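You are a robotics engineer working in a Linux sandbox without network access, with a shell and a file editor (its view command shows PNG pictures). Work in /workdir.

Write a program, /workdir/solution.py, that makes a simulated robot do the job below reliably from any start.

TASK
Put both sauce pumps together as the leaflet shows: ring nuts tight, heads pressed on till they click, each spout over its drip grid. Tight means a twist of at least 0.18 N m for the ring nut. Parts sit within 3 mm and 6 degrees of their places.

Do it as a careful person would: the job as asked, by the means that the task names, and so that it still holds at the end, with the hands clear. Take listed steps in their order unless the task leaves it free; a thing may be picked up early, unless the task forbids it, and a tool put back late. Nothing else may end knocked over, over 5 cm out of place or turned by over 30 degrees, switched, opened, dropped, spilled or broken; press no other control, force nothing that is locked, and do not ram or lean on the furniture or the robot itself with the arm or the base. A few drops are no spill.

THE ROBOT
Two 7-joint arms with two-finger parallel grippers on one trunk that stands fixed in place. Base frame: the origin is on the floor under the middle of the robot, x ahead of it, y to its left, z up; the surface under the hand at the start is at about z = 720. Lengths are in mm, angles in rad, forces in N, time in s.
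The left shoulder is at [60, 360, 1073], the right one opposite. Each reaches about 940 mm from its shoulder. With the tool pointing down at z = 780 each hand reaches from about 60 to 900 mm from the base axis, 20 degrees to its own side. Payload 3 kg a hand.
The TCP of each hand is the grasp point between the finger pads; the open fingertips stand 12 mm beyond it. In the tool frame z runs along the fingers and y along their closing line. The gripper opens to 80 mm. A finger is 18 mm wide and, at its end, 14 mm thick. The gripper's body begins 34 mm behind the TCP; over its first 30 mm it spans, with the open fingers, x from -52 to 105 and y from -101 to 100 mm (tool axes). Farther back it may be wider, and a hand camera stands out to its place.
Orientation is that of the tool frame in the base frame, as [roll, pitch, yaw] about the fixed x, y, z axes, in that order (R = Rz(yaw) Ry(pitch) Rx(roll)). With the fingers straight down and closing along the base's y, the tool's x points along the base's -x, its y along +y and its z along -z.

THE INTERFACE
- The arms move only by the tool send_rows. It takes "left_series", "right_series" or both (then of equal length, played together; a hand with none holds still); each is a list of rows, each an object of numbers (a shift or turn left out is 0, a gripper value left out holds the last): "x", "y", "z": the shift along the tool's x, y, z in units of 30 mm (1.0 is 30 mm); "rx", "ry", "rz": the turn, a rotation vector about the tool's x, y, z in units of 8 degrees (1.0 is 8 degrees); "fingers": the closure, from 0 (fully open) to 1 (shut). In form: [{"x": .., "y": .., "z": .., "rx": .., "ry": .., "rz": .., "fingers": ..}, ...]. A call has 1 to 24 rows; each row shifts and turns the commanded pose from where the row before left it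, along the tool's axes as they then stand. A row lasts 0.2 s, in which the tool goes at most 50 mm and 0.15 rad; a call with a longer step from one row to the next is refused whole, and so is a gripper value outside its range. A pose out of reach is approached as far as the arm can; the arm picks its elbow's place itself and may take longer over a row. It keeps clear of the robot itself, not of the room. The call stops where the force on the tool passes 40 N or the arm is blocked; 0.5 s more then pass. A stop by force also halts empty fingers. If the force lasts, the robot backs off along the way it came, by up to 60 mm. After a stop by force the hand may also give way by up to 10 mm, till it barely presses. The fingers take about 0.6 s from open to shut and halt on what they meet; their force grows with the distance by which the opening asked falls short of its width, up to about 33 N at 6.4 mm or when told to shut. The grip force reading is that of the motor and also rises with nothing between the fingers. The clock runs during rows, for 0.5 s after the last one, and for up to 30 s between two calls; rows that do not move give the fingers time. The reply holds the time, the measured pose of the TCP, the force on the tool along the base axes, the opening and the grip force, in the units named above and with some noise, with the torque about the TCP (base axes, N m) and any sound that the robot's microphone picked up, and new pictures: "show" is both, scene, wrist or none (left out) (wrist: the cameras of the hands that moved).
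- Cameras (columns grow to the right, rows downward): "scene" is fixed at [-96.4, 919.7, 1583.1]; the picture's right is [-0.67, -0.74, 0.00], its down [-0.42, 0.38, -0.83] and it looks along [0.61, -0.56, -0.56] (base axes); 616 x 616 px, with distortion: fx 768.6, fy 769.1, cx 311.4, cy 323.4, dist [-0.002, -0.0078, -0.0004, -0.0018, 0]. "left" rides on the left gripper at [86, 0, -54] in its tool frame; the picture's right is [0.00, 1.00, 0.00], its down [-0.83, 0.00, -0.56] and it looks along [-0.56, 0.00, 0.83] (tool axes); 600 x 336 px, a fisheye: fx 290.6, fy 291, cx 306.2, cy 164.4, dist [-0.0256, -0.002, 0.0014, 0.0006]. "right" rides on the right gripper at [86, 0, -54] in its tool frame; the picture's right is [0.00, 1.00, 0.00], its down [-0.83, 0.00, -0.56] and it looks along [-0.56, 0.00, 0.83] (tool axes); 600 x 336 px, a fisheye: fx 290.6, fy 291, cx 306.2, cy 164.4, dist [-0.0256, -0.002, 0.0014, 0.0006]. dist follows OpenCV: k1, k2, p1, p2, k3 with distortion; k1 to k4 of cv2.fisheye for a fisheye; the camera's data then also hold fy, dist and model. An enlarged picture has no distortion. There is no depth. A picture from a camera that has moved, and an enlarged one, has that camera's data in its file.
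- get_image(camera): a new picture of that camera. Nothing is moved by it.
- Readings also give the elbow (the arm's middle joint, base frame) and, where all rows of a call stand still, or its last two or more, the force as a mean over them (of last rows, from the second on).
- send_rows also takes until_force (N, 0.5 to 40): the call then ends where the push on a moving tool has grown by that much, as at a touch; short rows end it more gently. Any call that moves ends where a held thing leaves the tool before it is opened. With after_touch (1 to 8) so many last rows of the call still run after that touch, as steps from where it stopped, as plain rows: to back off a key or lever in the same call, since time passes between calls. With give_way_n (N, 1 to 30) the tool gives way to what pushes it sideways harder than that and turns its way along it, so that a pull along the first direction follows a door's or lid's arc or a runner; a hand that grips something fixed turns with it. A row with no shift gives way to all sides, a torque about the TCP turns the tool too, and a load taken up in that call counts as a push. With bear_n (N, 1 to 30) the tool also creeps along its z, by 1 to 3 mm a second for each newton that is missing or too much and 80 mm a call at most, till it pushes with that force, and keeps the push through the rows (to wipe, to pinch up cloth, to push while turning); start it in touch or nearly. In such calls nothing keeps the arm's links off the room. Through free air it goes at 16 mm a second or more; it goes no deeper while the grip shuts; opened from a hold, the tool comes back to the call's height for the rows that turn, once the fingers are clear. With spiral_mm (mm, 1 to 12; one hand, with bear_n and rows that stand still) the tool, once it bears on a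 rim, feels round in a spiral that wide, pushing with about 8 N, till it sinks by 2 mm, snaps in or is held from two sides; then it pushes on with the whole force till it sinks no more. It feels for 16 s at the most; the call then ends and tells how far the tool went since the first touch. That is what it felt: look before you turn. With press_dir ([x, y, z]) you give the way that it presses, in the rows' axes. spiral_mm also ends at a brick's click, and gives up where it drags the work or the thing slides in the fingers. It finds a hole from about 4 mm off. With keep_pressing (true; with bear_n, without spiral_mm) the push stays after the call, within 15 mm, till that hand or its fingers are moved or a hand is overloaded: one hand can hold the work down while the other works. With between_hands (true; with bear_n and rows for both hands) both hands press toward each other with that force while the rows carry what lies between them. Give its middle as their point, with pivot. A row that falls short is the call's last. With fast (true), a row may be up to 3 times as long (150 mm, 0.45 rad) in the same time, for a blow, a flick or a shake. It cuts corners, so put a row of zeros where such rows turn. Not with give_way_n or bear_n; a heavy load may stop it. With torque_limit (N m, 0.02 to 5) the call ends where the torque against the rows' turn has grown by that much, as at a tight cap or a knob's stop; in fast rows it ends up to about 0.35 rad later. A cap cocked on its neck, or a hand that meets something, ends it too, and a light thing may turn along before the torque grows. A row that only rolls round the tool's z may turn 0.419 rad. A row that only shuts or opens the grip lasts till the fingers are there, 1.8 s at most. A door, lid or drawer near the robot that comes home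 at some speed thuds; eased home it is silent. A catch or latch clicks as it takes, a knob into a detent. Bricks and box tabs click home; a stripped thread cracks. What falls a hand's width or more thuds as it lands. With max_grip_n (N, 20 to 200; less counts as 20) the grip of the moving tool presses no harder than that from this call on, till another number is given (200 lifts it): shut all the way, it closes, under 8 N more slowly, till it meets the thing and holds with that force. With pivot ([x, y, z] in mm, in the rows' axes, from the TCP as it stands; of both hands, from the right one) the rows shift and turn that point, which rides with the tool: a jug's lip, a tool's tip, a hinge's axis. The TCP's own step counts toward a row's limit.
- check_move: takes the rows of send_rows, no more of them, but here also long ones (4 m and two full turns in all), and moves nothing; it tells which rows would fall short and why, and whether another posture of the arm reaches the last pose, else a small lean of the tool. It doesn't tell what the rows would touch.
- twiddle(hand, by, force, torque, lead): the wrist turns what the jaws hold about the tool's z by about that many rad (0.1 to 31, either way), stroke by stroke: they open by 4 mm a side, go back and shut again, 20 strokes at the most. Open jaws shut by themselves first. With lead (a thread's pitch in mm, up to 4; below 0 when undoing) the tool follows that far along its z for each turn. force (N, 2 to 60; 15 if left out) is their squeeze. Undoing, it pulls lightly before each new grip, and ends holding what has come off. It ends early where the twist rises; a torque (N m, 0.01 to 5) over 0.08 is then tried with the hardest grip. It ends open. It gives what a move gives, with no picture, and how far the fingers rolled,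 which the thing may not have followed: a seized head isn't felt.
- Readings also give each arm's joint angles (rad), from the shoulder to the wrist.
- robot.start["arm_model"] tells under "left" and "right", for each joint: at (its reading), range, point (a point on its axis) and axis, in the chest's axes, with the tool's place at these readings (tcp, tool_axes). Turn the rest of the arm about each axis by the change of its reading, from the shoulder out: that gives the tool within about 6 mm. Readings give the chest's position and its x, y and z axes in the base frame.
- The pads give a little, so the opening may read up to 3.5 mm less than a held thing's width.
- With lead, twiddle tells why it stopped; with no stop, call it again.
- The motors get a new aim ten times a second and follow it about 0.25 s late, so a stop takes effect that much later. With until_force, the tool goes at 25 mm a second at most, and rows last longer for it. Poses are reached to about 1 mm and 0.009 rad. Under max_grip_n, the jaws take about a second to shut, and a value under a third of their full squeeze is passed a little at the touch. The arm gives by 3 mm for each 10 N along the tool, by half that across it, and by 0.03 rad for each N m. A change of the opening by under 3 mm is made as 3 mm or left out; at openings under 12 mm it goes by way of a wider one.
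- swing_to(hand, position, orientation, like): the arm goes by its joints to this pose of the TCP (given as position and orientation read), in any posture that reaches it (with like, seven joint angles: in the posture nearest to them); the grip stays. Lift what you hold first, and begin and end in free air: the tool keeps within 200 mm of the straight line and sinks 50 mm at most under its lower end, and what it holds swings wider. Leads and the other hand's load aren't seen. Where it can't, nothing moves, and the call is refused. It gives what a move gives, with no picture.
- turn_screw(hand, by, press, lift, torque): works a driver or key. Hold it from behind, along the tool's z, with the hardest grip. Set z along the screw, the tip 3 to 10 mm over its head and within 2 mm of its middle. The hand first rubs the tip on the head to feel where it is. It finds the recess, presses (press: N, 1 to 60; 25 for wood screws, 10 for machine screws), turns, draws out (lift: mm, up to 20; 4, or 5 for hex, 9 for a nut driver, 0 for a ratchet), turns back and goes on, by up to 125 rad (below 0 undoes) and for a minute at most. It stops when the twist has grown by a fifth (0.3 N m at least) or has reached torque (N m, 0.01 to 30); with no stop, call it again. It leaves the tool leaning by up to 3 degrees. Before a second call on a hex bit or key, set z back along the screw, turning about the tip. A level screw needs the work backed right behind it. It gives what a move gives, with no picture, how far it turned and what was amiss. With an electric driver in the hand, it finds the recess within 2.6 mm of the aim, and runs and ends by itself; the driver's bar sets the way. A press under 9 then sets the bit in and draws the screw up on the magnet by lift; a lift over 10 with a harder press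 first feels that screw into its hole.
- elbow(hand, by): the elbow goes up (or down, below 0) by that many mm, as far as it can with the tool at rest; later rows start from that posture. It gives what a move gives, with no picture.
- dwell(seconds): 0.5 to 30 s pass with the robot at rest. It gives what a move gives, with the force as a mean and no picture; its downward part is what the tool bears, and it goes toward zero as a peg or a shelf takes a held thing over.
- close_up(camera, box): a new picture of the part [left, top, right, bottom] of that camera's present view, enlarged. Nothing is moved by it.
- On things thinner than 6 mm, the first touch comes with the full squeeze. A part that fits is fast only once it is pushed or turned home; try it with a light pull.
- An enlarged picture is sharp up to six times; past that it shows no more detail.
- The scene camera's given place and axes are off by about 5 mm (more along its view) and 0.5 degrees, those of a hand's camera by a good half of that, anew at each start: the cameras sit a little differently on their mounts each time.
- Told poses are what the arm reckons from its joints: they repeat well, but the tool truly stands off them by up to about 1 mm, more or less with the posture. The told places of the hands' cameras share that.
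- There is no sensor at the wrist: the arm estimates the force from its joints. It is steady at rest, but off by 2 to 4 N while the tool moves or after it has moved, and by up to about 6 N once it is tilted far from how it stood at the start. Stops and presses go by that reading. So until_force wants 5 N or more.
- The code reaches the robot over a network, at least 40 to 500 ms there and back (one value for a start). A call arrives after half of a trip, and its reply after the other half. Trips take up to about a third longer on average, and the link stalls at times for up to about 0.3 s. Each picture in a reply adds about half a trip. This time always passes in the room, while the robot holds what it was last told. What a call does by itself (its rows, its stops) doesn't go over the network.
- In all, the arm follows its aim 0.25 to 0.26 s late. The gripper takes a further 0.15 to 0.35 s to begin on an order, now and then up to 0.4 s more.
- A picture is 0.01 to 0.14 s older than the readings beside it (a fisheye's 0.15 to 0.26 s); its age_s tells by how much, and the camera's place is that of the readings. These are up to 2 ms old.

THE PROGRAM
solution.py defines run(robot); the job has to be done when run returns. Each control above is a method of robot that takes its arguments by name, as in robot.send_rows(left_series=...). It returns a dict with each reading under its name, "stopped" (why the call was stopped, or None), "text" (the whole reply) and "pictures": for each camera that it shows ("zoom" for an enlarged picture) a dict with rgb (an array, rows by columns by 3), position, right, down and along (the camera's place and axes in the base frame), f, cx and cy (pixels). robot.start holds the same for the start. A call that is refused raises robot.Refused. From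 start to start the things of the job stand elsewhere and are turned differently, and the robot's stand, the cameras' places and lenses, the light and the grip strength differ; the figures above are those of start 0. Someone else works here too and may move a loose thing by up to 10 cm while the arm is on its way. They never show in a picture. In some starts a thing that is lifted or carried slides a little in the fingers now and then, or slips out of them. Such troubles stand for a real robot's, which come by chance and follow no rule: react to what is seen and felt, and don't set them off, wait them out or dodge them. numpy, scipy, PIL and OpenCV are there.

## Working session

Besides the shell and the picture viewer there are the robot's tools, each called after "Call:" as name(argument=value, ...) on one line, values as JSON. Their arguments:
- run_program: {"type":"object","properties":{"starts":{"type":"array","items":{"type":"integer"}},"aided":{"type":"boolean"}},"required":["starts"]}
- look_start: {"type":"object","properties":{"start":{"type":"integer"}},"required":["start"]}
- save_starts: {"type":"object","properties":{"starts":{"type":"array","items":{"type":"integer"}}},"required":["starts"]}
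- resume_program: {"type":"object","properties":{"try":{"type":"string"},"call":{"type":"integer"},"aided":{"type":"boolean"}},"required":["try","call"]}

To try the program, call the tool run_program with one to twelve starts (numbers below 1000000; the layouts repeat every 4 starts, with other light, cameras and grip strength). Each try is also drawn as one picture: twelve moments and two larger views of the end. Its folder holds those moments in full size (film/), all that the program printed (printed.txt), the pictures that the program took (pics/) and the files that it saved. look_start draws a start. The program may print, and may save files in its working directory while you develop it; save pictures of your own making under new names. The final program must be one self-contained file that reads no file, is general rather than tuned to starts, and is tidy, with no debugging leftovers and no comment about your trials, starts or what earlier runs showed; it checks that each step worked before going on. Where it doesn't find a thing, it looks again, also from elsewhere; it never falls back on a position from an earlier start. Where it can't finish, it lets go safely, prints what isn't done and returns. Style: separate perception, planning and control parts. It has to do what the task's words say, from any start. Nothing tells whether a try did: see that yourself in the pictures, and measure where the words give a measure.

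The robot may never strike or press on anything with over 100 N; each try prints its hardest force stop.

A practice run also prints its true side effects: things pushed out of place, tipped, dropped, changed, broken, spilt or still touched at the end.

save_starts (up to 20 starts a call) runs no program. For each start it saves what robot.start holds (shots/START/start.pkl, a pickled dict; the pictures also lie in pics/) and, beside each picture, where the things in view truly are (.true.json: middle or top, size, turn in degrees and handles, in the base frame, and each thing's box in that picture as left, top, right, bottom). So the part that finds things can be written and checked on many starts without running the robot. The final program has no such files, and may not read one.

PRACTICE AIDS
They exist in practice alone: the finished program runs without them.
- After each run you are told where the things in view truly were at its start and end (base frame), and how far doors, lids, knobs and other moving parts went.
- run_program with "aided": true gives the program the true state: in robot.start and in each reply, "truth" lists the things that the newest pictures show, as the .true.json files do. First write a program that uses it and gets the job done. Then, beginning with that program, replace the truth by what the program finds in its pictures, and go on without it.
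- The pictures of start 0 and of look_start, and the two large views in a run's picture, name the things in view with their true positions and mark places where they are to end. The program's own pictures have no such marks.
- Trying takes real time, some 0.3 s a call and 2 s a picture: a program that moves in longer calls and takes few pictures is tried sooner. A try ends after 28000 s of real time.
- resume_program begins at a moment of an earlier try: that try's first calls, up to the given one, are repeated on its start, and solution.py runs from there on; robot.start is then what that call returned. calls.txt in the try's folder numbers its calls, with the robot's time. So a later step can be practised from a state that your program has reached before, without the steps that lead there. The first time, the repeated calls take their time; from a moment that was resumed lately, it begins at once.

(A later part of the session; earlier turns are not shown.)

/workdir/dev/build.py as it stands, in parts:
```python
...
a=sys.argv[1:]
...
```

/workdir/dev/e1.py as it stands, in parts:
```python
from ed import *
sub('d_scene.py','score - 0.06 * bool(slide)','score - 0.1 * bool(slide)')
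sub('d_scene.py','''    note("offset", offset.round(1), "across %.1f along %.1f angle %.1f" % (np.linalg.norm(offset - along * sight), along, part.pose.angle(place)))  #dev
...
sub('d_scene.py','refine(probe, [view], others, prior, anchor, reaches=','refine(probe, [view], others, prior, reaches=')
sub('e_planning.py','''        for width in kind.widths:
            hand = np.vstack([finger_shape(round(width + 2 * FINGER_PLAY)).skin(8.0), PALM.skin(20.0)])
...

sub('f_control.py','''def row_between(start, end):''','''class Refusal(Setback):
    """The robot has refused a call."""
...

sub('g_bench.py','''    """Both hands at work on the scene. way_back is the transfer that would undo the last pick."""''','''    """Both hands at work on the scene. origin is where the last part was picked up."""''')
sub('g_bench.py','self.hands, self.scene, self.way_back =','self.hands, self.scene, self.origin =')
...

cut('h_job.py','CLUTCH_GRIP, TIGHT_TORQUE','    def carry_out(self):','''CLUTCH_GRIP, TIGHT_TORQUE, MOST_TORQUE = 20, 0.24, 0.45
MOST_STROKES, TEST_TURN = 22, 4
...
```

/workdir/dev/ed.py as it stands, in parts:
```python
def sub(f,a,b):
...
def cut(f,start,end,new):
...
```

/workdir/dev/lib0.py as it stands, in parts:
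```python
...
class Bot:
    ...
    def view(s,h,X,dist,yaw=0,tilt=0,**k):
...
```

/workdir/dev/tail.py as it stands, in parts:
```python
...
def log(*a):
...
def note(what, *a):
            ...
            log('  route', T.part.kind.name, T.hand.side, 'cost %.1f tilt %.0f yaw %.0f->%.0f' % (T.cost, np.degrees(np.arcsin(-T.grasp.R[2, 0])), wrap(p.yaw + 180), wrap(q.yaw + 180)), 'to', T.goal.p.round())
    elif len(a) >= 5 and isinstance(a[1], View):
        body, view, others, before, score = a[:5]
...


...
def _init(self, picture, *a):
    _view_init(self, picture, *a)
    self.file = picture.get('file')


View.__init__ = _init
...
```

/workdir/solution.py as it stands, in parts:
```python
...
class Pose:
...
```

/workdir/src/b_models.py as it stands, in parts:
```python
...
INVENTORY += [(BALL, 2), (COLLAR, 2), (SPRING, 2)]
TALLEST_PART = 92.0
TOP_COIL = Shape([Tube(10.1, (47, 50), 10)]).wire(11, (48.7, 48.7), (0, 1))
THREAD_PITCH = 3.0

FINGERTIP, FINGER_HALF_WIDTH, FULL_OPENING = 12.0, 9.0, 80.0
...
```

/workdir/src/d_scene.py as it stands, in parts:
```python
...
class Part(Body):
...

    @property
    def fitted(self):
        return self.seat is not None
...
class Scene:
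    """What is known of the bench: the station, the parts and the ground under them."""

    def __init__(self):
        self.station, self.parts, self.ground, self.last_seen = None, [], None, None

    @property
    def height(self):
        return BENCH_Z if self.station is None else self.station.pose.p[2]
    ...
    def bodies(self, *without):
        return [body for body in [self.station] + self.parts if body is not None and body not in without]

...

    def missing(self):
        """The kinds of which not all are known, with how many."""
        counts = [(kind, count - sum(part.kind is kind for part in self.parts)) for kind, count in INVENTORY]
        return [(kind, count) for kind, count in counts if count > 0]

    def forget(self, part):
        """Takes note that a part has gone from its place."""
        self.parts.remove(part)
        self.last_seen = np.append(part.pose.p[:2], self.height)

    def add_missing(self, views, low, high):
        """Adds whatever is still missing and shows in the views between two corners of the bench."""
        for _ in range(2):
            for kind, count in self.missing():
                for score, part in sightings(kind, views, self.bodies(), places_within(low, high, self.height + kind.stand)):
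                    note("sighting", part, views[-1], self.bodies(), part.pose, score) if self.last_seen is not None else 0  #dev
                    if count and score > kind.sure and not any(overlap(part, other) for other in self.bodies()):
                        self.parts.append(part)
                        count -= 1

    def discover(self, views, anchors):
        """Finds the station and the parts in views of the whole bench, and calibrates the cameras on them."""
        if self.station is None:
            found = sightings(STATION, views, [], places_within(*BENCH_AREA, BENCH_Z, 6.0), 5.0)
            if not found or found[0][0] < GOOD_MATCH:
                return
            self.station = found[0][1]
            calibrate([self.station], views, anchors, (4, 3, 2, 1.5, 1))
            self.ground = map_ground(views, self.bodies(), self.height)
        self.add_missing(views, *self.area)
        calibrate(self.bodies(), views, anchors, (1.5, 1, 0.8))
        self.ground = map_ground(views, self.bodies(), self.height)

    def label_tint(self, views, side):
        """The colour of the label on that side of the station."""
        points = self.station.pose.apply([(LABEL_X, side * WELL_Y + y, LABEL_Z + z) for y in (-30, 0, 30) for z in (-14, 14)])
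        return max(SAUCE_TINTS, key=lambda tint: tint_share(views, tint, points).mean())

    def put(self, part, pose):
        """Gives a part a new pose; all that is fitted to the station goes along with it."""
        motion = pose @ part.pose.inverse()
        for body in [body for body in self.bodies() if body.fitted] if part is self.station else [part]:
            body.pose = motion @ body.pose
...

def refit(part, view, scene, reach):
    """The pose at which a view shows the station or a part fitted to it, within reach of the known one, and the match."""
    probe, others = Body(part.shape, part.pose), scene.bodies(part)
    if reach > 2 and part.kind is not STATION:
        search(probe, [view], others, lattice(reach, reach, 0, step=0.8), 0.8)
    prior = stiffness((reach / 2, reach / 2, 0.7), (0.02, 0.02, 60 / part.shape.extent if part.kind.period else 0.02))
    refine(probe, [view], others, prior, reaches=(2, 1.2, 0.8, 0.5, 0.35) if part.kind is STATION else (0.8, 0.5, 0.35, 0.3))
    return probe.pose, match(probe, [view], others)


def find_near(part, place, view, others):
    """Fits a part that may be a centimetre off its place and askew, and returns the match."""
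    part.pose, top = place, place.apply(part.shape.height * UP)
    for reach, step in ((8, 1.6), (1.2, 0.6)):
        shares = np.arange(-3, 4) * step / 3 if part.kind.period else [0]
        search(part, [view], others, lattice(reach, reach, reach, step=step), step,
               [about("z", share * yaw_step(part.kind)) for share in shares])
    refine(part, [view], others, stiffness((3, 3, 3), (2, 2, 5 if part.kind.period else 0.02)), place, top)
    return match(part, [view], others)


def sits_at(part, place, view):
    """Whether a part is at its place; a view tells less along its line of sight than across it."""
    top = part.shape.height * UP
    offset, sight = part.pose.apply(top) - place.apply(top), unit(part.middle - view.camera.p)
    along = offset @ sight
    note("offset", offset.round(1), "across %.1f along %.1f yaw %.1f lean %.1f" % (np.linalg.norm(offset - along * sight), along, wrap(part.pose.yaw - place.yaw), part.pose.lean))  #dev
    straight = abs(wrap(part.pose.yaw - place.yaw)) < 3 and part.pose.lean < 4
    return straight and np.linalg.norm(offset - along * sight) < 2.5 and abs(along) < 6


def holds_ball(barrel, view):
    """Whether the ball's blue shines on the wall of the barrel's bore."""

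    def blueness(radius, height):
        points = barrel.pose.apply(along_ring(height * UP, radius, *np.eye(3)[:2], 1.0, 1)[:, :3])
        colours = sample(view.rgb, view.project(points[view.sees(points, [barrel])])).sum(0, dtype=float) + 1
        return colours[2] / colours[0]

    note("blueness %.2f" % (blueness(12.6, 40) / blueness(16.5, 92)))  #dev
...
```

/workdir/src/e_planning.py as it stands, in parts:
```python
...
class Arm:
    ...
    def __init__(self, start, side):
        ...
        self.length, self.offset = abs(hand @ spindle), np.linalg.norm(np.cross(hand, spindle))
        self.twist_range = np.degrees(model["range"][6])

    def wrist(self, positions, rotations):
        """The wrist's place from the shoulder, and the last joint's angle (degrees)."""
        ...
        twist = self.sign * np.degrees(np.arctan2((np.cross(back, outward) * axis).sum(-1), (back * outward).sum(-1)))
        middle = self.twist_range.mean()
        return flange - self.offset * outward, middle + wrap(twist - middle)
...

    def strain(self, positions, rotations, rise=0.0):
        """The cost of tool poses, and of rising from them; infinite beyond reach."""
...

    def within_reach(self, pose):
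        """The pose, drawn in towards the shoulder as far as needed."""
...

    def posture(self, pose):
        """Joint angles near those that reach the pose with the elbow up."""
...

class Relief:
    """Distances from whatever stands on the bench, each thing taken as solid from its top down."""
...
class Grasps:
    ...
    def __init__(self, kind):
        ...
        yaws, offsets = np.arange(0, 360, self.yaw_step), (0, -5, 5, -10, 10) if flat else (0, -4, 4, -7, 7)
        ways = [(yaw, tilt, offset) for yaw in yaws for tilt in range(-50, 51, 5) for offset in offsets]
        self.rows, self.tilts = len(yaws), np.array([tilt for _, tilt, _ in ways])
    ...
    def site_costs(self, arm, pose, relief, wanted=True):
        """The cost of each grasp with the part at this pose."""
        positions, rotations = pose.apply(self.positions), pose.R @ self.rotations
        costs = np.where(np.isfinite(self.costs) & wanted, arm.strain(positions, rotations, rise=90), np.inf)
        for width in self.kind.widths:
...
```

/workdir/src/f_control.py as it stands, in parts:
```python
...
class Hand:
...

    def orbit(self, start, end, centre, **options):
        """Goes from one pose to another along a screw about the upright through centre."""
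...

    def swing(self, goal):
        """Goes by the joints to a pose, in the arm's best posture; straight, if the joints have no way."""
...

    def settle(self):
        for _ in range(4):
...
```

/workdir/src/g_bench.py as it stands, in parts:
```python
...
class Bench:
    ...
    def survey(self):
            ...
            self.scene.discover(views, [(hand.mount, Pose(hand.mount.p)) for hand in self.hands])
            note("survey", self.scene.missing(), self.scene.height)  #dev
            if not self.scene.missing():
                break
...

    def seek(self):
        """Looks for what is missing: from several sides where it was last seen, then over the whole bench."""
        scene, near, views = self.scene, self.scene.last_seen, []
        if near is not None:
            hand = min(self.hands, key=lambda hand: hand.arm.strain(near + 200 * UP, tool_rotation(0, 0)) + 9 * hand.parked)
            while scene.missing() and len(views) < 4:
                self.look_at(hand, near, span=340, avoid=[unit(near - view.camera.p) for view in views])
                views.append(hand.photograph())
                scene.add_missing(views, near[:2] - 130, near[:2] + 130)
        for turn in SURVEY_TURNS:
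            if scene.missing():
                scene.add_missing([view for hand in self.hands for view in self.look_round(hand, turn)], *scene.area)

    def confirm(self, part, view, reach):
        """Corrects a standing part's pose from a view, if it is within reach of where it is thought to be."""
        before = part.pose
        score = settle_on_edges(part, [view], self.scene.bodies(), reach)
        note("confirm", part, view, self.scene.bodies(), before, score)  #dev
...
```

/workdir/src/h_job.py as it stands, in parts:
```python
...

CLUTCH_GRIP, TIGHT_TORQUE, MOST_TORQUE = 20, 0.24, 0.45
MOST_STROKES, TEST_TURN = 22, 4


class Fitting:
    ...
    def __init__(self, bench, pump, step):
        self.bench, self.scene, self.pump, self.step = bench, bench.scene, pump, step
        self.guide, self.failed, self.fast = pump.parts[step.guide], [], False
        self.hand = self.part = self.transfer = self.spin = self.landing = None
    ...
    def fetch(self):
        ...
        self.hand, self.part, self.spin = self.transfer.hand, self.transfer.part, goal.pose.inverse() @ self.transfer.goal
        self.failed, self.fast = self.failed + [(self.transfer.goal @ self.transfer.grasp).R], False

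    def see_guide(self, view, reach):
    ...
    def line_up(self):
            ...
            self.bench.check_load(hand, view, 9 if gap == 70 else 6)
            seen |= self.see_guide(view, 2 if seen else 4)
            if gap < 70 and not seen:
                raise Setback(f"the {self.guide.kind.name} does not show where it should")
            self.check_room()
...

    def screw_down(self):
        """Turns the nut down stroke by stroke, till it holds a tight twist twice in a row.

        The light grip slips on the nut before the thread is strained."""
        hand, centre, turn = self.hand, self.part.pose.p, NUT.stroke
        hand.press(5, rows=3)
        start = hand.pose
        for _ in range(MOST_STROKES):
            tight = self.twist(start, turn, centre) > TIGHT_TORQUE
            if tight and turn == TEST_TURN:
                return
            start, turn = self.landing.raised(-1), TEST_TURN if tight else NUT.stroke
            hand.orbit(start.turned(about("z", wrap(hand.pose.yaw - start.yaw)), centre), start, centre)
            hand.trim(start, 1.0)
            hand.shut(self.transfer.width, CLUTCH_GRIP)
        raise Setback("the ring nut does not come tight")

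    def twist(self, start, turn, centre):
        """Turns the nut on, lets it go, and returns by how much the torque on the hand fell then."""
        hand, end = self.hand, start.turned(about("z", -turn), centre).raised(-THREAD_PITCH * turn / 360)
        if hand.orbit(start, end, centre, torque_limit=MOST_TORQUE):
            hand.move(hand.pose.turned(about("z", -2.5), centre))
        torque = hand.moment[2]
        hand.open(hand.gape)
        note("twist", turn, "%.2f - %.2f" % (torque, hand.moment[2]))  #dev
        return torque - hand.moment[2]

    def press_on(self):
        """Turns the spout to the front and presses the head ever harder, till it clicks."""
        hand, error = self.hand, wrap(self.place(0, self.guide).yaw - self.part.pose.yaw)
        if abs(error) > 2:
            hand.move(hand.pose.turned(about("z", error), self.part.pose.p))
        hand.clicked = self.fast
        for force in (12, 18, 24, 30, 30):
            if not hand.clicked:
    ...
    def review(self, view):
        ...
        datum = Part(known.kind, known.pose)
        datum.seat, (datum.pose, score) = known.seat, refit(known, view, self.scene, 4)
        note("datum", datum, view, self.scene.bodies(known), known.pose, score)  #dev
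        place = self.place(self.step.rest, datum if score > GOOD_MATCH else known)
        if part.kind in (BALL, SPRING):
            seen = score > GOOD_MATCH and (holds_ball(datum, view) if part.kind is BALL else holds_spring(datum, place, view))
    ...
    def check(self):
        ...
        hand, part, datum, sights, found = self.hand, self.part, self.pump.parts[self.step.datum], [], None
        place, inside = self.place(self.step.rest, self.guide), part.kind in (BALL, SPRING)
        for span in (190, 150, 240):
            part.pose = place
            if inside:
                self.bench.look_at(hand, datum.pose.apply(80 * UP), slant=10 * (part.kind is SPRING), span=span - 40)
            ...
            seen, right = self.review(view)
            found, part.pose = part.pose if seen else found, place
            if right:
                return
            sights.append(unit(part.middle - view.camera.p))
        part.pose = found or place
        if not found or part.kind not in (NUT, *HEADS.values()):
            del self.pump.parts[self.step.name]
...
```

View /workdir/dev/m.png

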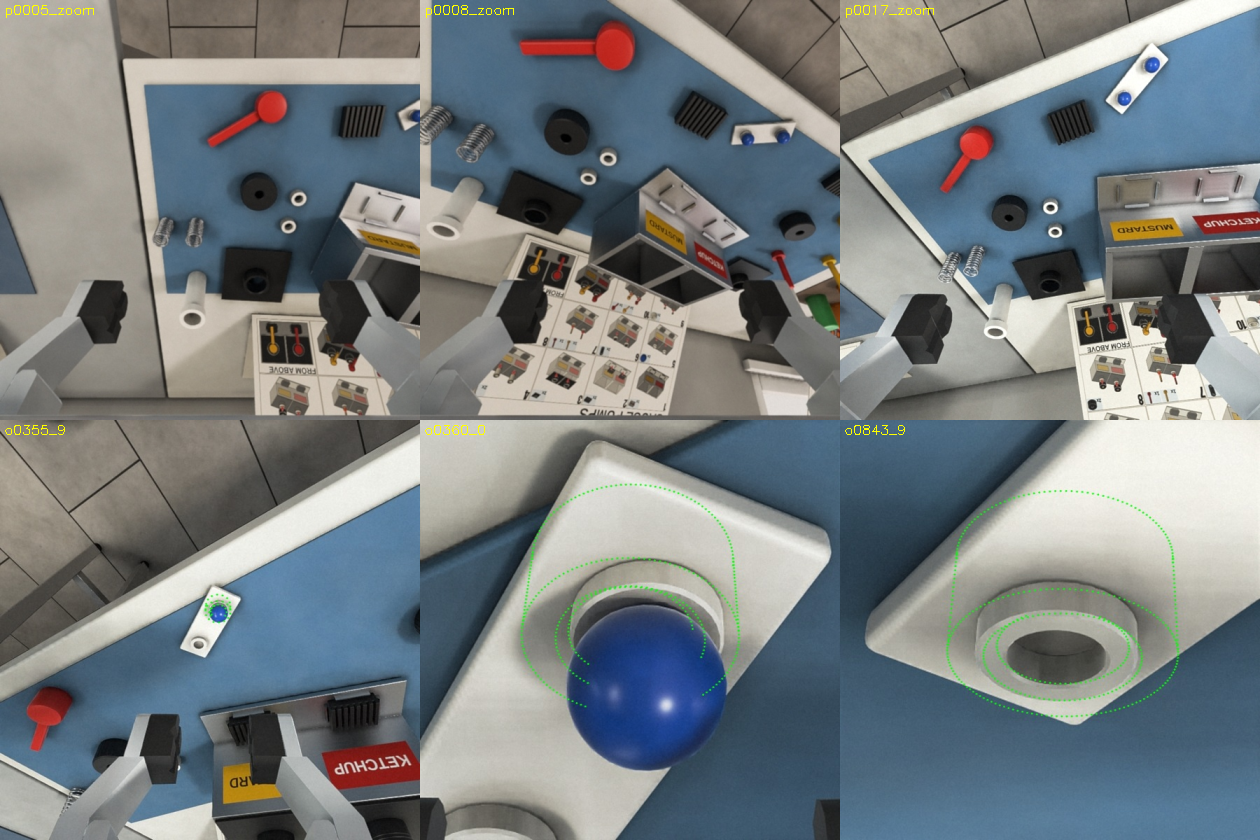

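```bash
cd /workdir/dev && grep -h "END real" ../runs/020*/log.txt | tr '\n' ' '; cat > e2.py <<'E'
from ed import *
# --- arm model
cut('e_planning.py','        self.twist_range = np.degrees','    def wrist(self','''        self.ranges = np.degrees(model["range"])

''')
sub('e_planning.py','middle = self.twist_range.mean()','middle = self.ranges[6].mean()')
cut('e_planning.py','    def strain(self, positions','    def within_reach','''    def joints(self, positions, rotations):
        """Joint angles (degrees) near those that reach the poses with the elbow up."""
        wrist, twist = self.wrist(positions, rotations)
        distance = np.linalg.norm(wrist, axis=-1)
        span = np.clip(distance, abs(self.upper - self.fore) + 1, self.upper + self.fore - 1)
        at_shoulder = np.arccos((self.upper ** 2 + span ** 2 - self.fore ** 2) / (2 * self.upper * span))
        at_elbow = np.arccos((self.upper ** 2 + self.fore ** 2 - span ** 2) / (2 * self.upper * self.fore))
        lean = np.arccos(wrist[..., 2] / distance) - at_shoulder - 0.255
        bend = math.pi - at_elbow + 0.467
        tilt = np.arctan2((rotations[..., 2] * unit(wrist * [1, 1, 0])).sum(-1), -rotations[..., 2, 2])
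        heading, none = -self.sign * np.arctan2(wrist[..., 1], wrist[..., 0]), np.zeros_like(lean)
        return np.degrees(np.stack([heading, lean, none, bend, none, math.pi - lean - bend - tilt, np.radians(twist)], -1))

    def strain(self, positions, rotations, rise=0.0):
        """The cost of tool poses, and of rising from them; infinite beyond reach."""
        slack = np.minimum(self.slack(positions, rotations), self.slack(positions + rise * UP, rotations))
        joints = self.joints(positions, rotations)
        spare = np.minimum(joints - self.ranges[:, 0], self.ranges[:, 1] - joints)[..., 5:].min(-1)
        cost = (20 / np.maximum(slack, 1)) ** 2 + (joints[..., 6] / 130) ** 2 + (12 / np.maximum(spare, 1)) ** 2
        return np.where((slack > 4) & (spare > 10), cost, np.inf)

''')
cut('e_planning.py','    def posture(self, pose):','class Relief:','''    def halfway(self, start, end):
        """An upright pose between two others, on the way round that the last joint has to take."""
        twist = np.mean([self.wrist(pose.p, pose.R)[1] for pose in (start, end)])
        poses = [Pose((start.p + end.p) / 2 + 40 * UP, tool_rotation(yaw, 0)) for yaw in range(0, 360, YAW_STEP)]
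        return self.within_reach(min(poses, key=lambda pose: abs(self.wrist(pose.p, pose.R)[1] - twist)))


''')
sub('e_planning.py','for tilt in range(-50, 51, 5) for offset','for tilt in range(-60, 61, 5) for offset')
sub('e_planning.py','''        positions, rotations = pose.apply(self.positions), pose.R @ self.rotations
''','''        positions, rotations = pose.at_height(max(pose.p[2], relief.base)).apply(self.positions), pose.R @ self.rotations
''')
cut('f_control.py','    def swing(self, goal):','    def settle(self):','''    def swing(self, goal, splits=2):
        """Goes by the joints to a pose, in the arm's best posture; in halves, if they find no way there at once."""
        self.parked, like = False, np.radians(self.arm.joints(goal.p, goal.R)).tolist()
        try:
            stopped = self.order(self.robot.swing_to, hand=self.side, position=goal.p.tolist(), like=like,
                                 orientation=Rotation.from_matrix(goal.R).as_euler("xyz").tolist())
        except Refusal:
            if not splits:
                return self.move(goal)
            self.swing(self.arm.halfway(self.pose, goal), splits - 1)
            return self.swing(goal, splits - 1)
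        self.aim = self.pose if stopped else goal
        if stopped:
            raise Setback(f"the {self.side} hand met something on its way")

''')
# --- cups, station, rejected places
sub('b_models.py','''TALLEST_PART = 92.0
''','''TALLEST_PART, MAT_THICKNESS = 92.0, 3.0
BALL_CUP = Shape([Tube(15, (-7, -4)), Tube(8.5, (-4, 1.5))])
''')
cut('d_scene.py','    def __init__(self):\n        self.station, self.parts','    @property\n    def height','''    def __init__(self):
        self.station, self.parts, self.cups, self.ground = None, [], [], None
        self.last_seen, self.astray, self.mistaken = None, False, []

''')
sub('d_scene.py','''    """What is known of the bench: the station, the parts and the ground under them."""
''','''    """What is known of the bench: the station, the parts, the cups in which the balls wait, and the ground.

    astray tells that the station may have been moved; mistaken are the parts that were not where they seemed to be."""
''')
sub('d_scene.py','[self.station] + self.parts if body','[self.station] + self.parts + self.cups if body')
cut('d_scene.py','    def missing(self):','    def discover(self','''    def missing(self):
        """The kinds of which not all are known, with how many."""
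        counts = [(kind, count - sum(part.kind is kind for part in self.parts)) for kind, count in INVENTORY]
        return [(STATION, 1)] * self.astray + [(kind, count) for kind, count in counts if count > 0]

    def forget(self, part):
        """Takes note that the station or a part has gone from its place."""
        self.last_seen = np.append(part.pose.p[:2], self.height)
        if part is self.station:
            self.astray = True
        else:
            self.parts.remove(part)
            self.mistaken.append(part)

    def plausible(self, part):
        """Whether a part is clear of the others, and not where one has seemed to be time and again."""
        doubts = sum(other.kind is part.kind and other.pose.distance(part.pose) < 8 for other in self.mistaken)
        return doubts < 3 and not any(overlap(part, other) for other in self.bodies())

    def find_station(self, views, low, high):
        loose = [part for part in self.parts if not part.fitted]
        found = sightings(STATION, views, loose, places_within(low, high, self.height, 6.0), 5.0)
        if found and found[0][0] > GOOD_MATCH:
            self.station = self.station or found[0][1]
            self.put(self.station, found[0][1].pose)
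            self.astray = False

    def add_missing(self, views, low, high):
        """Adds whatever is still missing and shows in the views between two corners of the bench."""
        if self.astray:
            self.find_station(views, low, high)
        for _ in range(0 if self.astray else 2):
            for kind, count in self.missing():
                for score, part in sightings(kind, views, self.bodies(), places_within(low, high, self.height + kind.stand)):
                    note("sighting", part, views[-1], self.bodies(), part.pose, score) if self.last_seen is not None and score > 0.3 else 0  #dev
                    if count and score > kind.sure and self.plausible(part):
                        self.parts.append(part)
                        self.cups += [Body(BALL_CUP, part.pose)] * (kind is BALL)
                        count -= 1

''')
cut('d_scene.py','''            found = sightings(STATION, views, [], places_within(*BENCH_AREA''','''            calibrate([self.station]''','''            self.find_station(views, *BENCH_AREA)
            if self.station is None:
                return
''')
sub('d_scene.py','        calibrate(self.bodies(), views, anchors, (1.5, 1, 0.8))','        calibrate([self.station] + self.parts, views, anchors, (1.5, 1, 0.8))')
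sub('d_scene.py','for body in [body for body in self.bodies() if body.fitted] if part is self.station else [part]:','for body in [part] + [other for other in self.parts if other.fitted and part is self.station]:')
cut('d_scene.py','def refit(part, view, scene, reach):','def sits_at(','''def refit(part, view, scene, reach):
    """The pose at which a view shows the station or a part fitted to it, within reach of the known one, and the match."""
    others, trials, step = scene.bodies(part), [], 1.2 if part.kind is STATION else 0.8
    prior = stiffness((reach / 2, reach / 2, 0.7), (0.02, 0.02, 60 / part.shape.extent if part.kind.period else 0.02))
    for afar in {False, reach > 2}:
        probe = Body(part.shape, part.pose)
        if afar:
            search(probe, [view], others, lattice(reach, reach, 0, step=step), step)
        refine(probe, [view], others, prior, part.pose, reaches=(1.5 * step, step, 0.5, 0.35, 0.3))
        trials.append((match(probe, [view], others) - 0.03 * afar, probe.pose))
    score, pose = max(trials, key=lambda trial: trial[0])
    return pose, score


def find_near(part, place, view, others):
    """Fits a part that may be a centimetre off its place and askew, and returns the match."""
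    trials, top = [], place.apply(part.shape.height * UP)
    for stages in ([(1.6, 0.8)], [(8, 1.6), (1.2, 0.6)]):
        part.pose = place
        for reach, step in stages:
            shares = np.arange(-3, 4) * step / 3 if part.kind.period else [0]
            search(part, [view], others, lattice(reach, reach, reach, step=step), step,
                   [about("z", share * yaw_step(part.kind)) for share in shares])
        refine(part, [view], others, stiffness((3, 3, 3), (2, 2, 5 if part.kind.period else 0.02)), place, top)
        trials.append((match(part, [view], others) - 0.03 * len(trials), part.pose))
    score, part.pose = max(trials, key=lambda trial: trial[0])
    return score


def find_standing(part, view, others, reach):
    """Fits a part that stands on the mat, or else beside it or on its edge, and returns the match."""
    trials = [(settle_on_edges(part, [view], others, reach), part.pose)]
    if trials[0][0] < 0.7:
        trials.append((find_near(part, part.pose, view, others) - 0.15, part.pose))
    score, part.pose = max(trials, key=lambda trial: trial[0])
    return score


''')
sub('b_models.py','TALLEST_PART, MAT_THICKNESS = 92.0, 3.0','TALLEST_PART = 92.0')
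sub('g_bench.py','score = settle_on_edges(part, [view], self.scene.bodies(), reach)','score = find_standing(part, view, self.scene.bodies(), reach)')
cut('g_bench.py','    def seek(self):','    def confirm(self','''    def seek(self):
        """Looks for what is missing: from several sides where it was last seen, then over the whole bench."""
        scene, near, views = self.scene, self.scene.last_seen, []
        while near is not None and scene.missing() and len(views) < 4:
            hand = min(self.hands, key=lambda hand: np.linalg.norm(near - hand.arm.shoulder) + 60 * hand.parked)
            self.look_at(hand, near, span=340, avoid=[unit(near - view.camera.p) for view in views])
            views.append(hand.photograph())
            scene.add_missing(views, near[:2] - 130, near[:2] + 130)
        for turn in SURVEY_TURNS:
            if scene.missing():
                scene.add_missing([view for hand in self.hands for view in self.look_round(hand, turn)], *scene.area)

''')
sub('g_bench.py','''        scene, near, views = self.scene, self.scene.last_seen, []
''','''        scene, views = self.scene, []
        near, scene.last_seen = scene.last_seen, None
''')
sub('d_scene.py','if self.last_seen is not None and score > 0.3 else 0','if self.mistaken and score > 0.3 else 0')
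sub('g_bench.py','''            note("survey", self.scene.missing(), self.scene.height)  #dev
''','''            note("survey", [kind.name for kind, _ in self.scene.missing()], self.scene.height, views)  #dev
''')
# --- fitting
sub('h_job.py','''            seen |= self.see_guide(view, 2 if seen else 4)
            if gap < 70 and not seen:
''','''            seen |= self.see_guide(view, 2 if seen else 6)
            if gap < 70 and not seen:
                self.scene.forget(self.scene.station)
''')
sub('h_job.py','''refit(known, view, self.scene, 4)
''','''refit(known, view, self.scene, 6)
''')
sub('h_job.py','''        place = self.place(self.step.rest, datum if score > GOOD_MATCH else known)
''','''        if known is self.scene.station and score > 0.75:
            self.scene.put(known, datum.pose.at_height(known.pose.p[2]))
        place = self.place(self.step.rest, datum if score > GOOD_MATCH else known)
''')
sub('h_job.py','''        place, inside = self.place(self.step.rest, self.guide), part.kind in (BALL, SPRING)
        for span in (190, 150, 240):
            part.pose = place
''','''        inside = part.kind in (BALL, SPRING)
        for span in (190, 150, 240):
''')
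sub('h_job.py','''            found, part.pose = part.pose if seen else found, place
''','''            found, part.pose = part.pose if seen else found, self.place(self.step.rest, self.guide)
''')
sub('h_job.py','        part.pose = found or place\n','        part.pose = found or part.pose\n')
sub('h_job.py','''CLUTCH_GRIP, TIGHT_TORQUE, MOST_TORQUE = 20, 0.24, 0.45
MOST_STROKES, TEST_TURN = 22, 4
''','''CLUTCH_GRIP, TIGHT_TORQUE, STOP_TORQUE = 20, 0.25, 0.38
LEAST_TURN, TEST_TURN, MOST_STROKES = 800, 24, 26
''')
sub('h_job.py','self.guide, self.failed, self.fast = pump.parts[step.guide], [], False','self.guide, self.failed, self.fast, self.turned = pump.parts[step.guide], [], False, 0')
sub('h_job.py','''        self.failed, self.fast = self.failed + [(self.transfer.goal @ self.transfer.grasp).R], False
''','''        self.failed, self.fast, self.turned = self.failed + [(self.transfer.goal @ self.transfer.grasp).R], False, 0
''')
cut('h_job.py','    def screw_down(self):','    def press_on(self):','''    def screw_down(self):
        """Turns the nut down with a light grip, which slips before the thread is strained.

        Once the nut seems tight, slow turns with the full grip have to bear that out."""
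        hand, centre, start, signs = self.hand, self.part.pose.p, self.landing, 0
        hand.press(5, rows=3)
        for stroke in range(MOST_STROKES):
            new_signs = self.twist(centre, TEST_TURN, 1) if signs else self.twist(centre, NUT.stroke, 6)
            signs = signs + new_signs if new_signs and self.turned > LEAST_TURN else 0
            if signs >= 4:
                return
            hand.orbit(start.turned(about("z", wrap(hand.pose.yaw - start.yaw)), centre), start, centre, 6)
            if not stroke:
                start = self.deepest(start)
            hand.trim(start, 0.9)
            hand.shut(self.transfer.width, FULL_GRIP if signs else CLUTCH_GRIP)
        raise Setback("the ring nut does not come tight")

    def deepest(self, pose):
        """The pose, lowered till the open hand's palm nearly touches the plunger's stem."""
        self.hand.feel(pose.raised(-6), 0.5)
        note("deepest", self.hand.pose.p[2] - self.scene.height, pose.p[2] - self.scene.height)  #dev
        return pose.at_height(self.hand.pose.p[2] + 0.4)

    def twist(self, centre, turn, pace):
        """Turns the nut on and lets it go. Returns 2 if its torque stopped the hand, 1 if that was high, else 0."""
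        hand, start = self.hand, self.hand.aim
        stopped = hand.orbit(start, start.turned(about("z", -turn), centre), centre, pace, torque_limit=STOP_TORQUE)
        self.turned, torque = self.turned + turn, hand.moment[2]
        hand.open(hand.gape)
        note("twist", turn, "%.2f - %.2f" % (torque, hand.moment[2]))  #dev
        return 2 if stopped else int(torque - hand.moment[2] > TIGHT_TORQUE)

''')
cut('f_control.py','    def orbit(self, start','    def swing(self','''    def orbit(self, start, end, centre, pace, **options):
        """Goes from one pose to another round the upright through centre, by so many degrees a row."""
        turn = wrap(end.yaw - start.yaw)
        shares = np.linspace(0, 1, math.ceil(abs(turn) / pace - 0.01) + 1)[1:]
        return self.follow([start.turned(about("z", share * turn), centre) for share in shares], **options)

''')
sub('b_models.py','THREAD_PITCH = 3.0\n','')
t=open('tail.py').read()
t=t.replace("""    elif len(a) >= 5 and""","""    elif what == 'survey':
        log('* survey', *a[:2])
        with open(f"survey{DEV['n']:04d}.pkl", 'wb') as f:
            _Pick(f).dump([v.raw for v in a[2]])
    elif len(a) >= 5 and""")
t=t.replace("""    self.file = picture.get('file')
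""","""    self.file = picture.get('file')
    self.raw = ({k: v for k, v in picture.items() if k != 'rgb'}, a[0], a[1], 'left' if a[0].p[1] > -999 and a[2] is DEV.get('left_mount') else id(a[2]))
""")
open('tail.py','w').write(t)
E
python3 e2.py && cat > xs.py <<'E'

RESUME_ALL = True
def _run(robot):
    job = Job(robot); job.find_pumps(); checkpoint(job)
    for p in job.bench.scene.parts: log(p.kind.name, p.pose.p.round(1))
E
cd .. && python3 dev/build.py && cat dev/xs.py >> solution.py && (cd dev; python3 t7.py 1 2 | cut -c1-100)
```

```text
[964|1274] END real 2115 cpu 100 [300|373] END real 442 cpu 54 [218|300] END real 402 cpu 47 [977|1264] END real 1994 cpu 95 [1032|1539] END real 2439 cpu 102 [416|658] END real 700 cpu 64 [932|1207] END real 1784 cpu 110 [1094|1460] END real 2460 cpu 102 2154 lines
1 p grid l c4.1/4.1 tilt -15 off 5 yaw -11 176 slack 151 161  0.7s
1 p grid l c3.7/3.7 tilt -15 off 5 yaw 3 176 slack 122 143  0.2s
1 lid r c6.2/11.0 tilt 30 off 4 yaw 48 15 slack 19 16 SPOT [612. 284.] 0.9s
1 lid l c0.8/0.8 tilt 10 off 0 yaw -5 6 slack 264 53  0.4s
1 barrel r c0.9/5.3 tilt 20 off 0 yaw 10 40 slack 39 177 SPOT [592.  76.] 4.5s
1 barrel l c0.4/0.4 tilt 5 off 0 yaw -30 -4 slack 219 55  2.4s
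1 barrel l c8.4/13.0 tilt 50 off 7 yaw 20 0 slack 11 125 SPOT [ 592. -184.] 1.9s
1 barrel l c0.6/0.6 tilt 10 off 0 yaw -50 -34 slack 78 55  0.5s
1 spring r c0.3/4.9 tilt 5 off 0 yaw 10 40 slack 56 135 SPOT [592.  64.] 3.0s
1 spring l c0.5/0.5 tilt 10 off 0 yaw -30 -14 slack 219 57  0.5s
1 ng nut l c1.3/1.3 tilt 10 off 0 yaw -20 -4 slack 139 72  1.1s
1 ng nut l c2.8/2.8 tilt 5 off 0 yaw -50 6 slack 39 39  0.5s
1 d head l c2.2/2.2 tilt -10 off 0 yaw -28 -144 slack 80 62  0.8s
2 p grid l c4.1/4.1 tilt 30 off 5 yaw 1 -14 slack 232 147  0.5s
2 p grid l c4.3/4.3 tilt -15 off 5 yaw -1 166 slack 196 123  0.2s
2 lid l c3.5/3.5 tilt 25 off 0 yaw -34 -44 slack 18 54  4.3s
2 barrel r c1.8/19.6 tilt 30 off 0 yaw 10 20 slack 31 205 SPOT [ 708. -152.] 4.1s
2 lid r c8.7/13.8 tilt -45 off 7 yaw -154 120 slack 14 59 SPOT [604.  64.] 1.1s
2 lid l c1.1/1.1 tilt 15 off 0 yaw -10 -24 slack 215 45  0.6s
2 barrel l c2.1/2.1 tilt 20 off 4 yaw 20 -4 slack 29 63  0.3s
2 spring r c0.5/5.3 tilt 5 off 0 yaw 60 30 slack 70 129 SPOT [620.  36.] 3.2s
2 spring l c0.8/0.8 tilt 15 off 0 yaw -30 -14 slack 195 44  0.9s
2 spring l c5.2/5.2 tilt 35 off 7 yaw -30 -14 slack 14 102  0.4s
2 ng nut l c3.9/3.9 tilt 10 off 0 yaw -10 26 slack 183 23  0.8s
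2 ng nut l c3.5/3.5 tilt 10 off 0 yaw -30 16 slack 53 27  0.5s
2 collar l c2.2/2.2 tilt 25 off 0 yaw 30 6 slack 29 69  0.4s
2 d head l c2.9/2.9 tilt -20 off 0 yaw -20 -154 slack 53 49  0.3s
```

```bash
cd /workdir; ls; ls runs | tail -30; wc -l src/*; cat dev/xs.py
```

```text
dev
pics
runs
shots
solution.py
src
src_v1
start0
005_start0
006_start0
008_start0
009_start0
010_start10
010_start17
010_start3
010_start8
011_start0
011_start1
012_start0
013_start0
013_start1
014_start1
015_start1
016_start1
017_start1
018_start1
019_start0
019_start1
019_start2
019_start3
020_start20
020_start21
020_start22
020_start23
020_start24
020_start25
020_start26
020_start27
   267 src/a_geometry.py
   159 src/b_models.py
   234 src/c_vision.py
   354 src/d_scene.py
   398 src/e_planning.py
   175 src/f_control.py
   167 src/g_bench.py
   262 src/h_job.py
  2016 total

RESUME_ALL = True
def _run(robot):
    job = Job(robot); job.find_pumps(); checkpoint(job)
    for p in job.bench.scene.parts: log(p.kind.name, p.pose.p.round(1))
```

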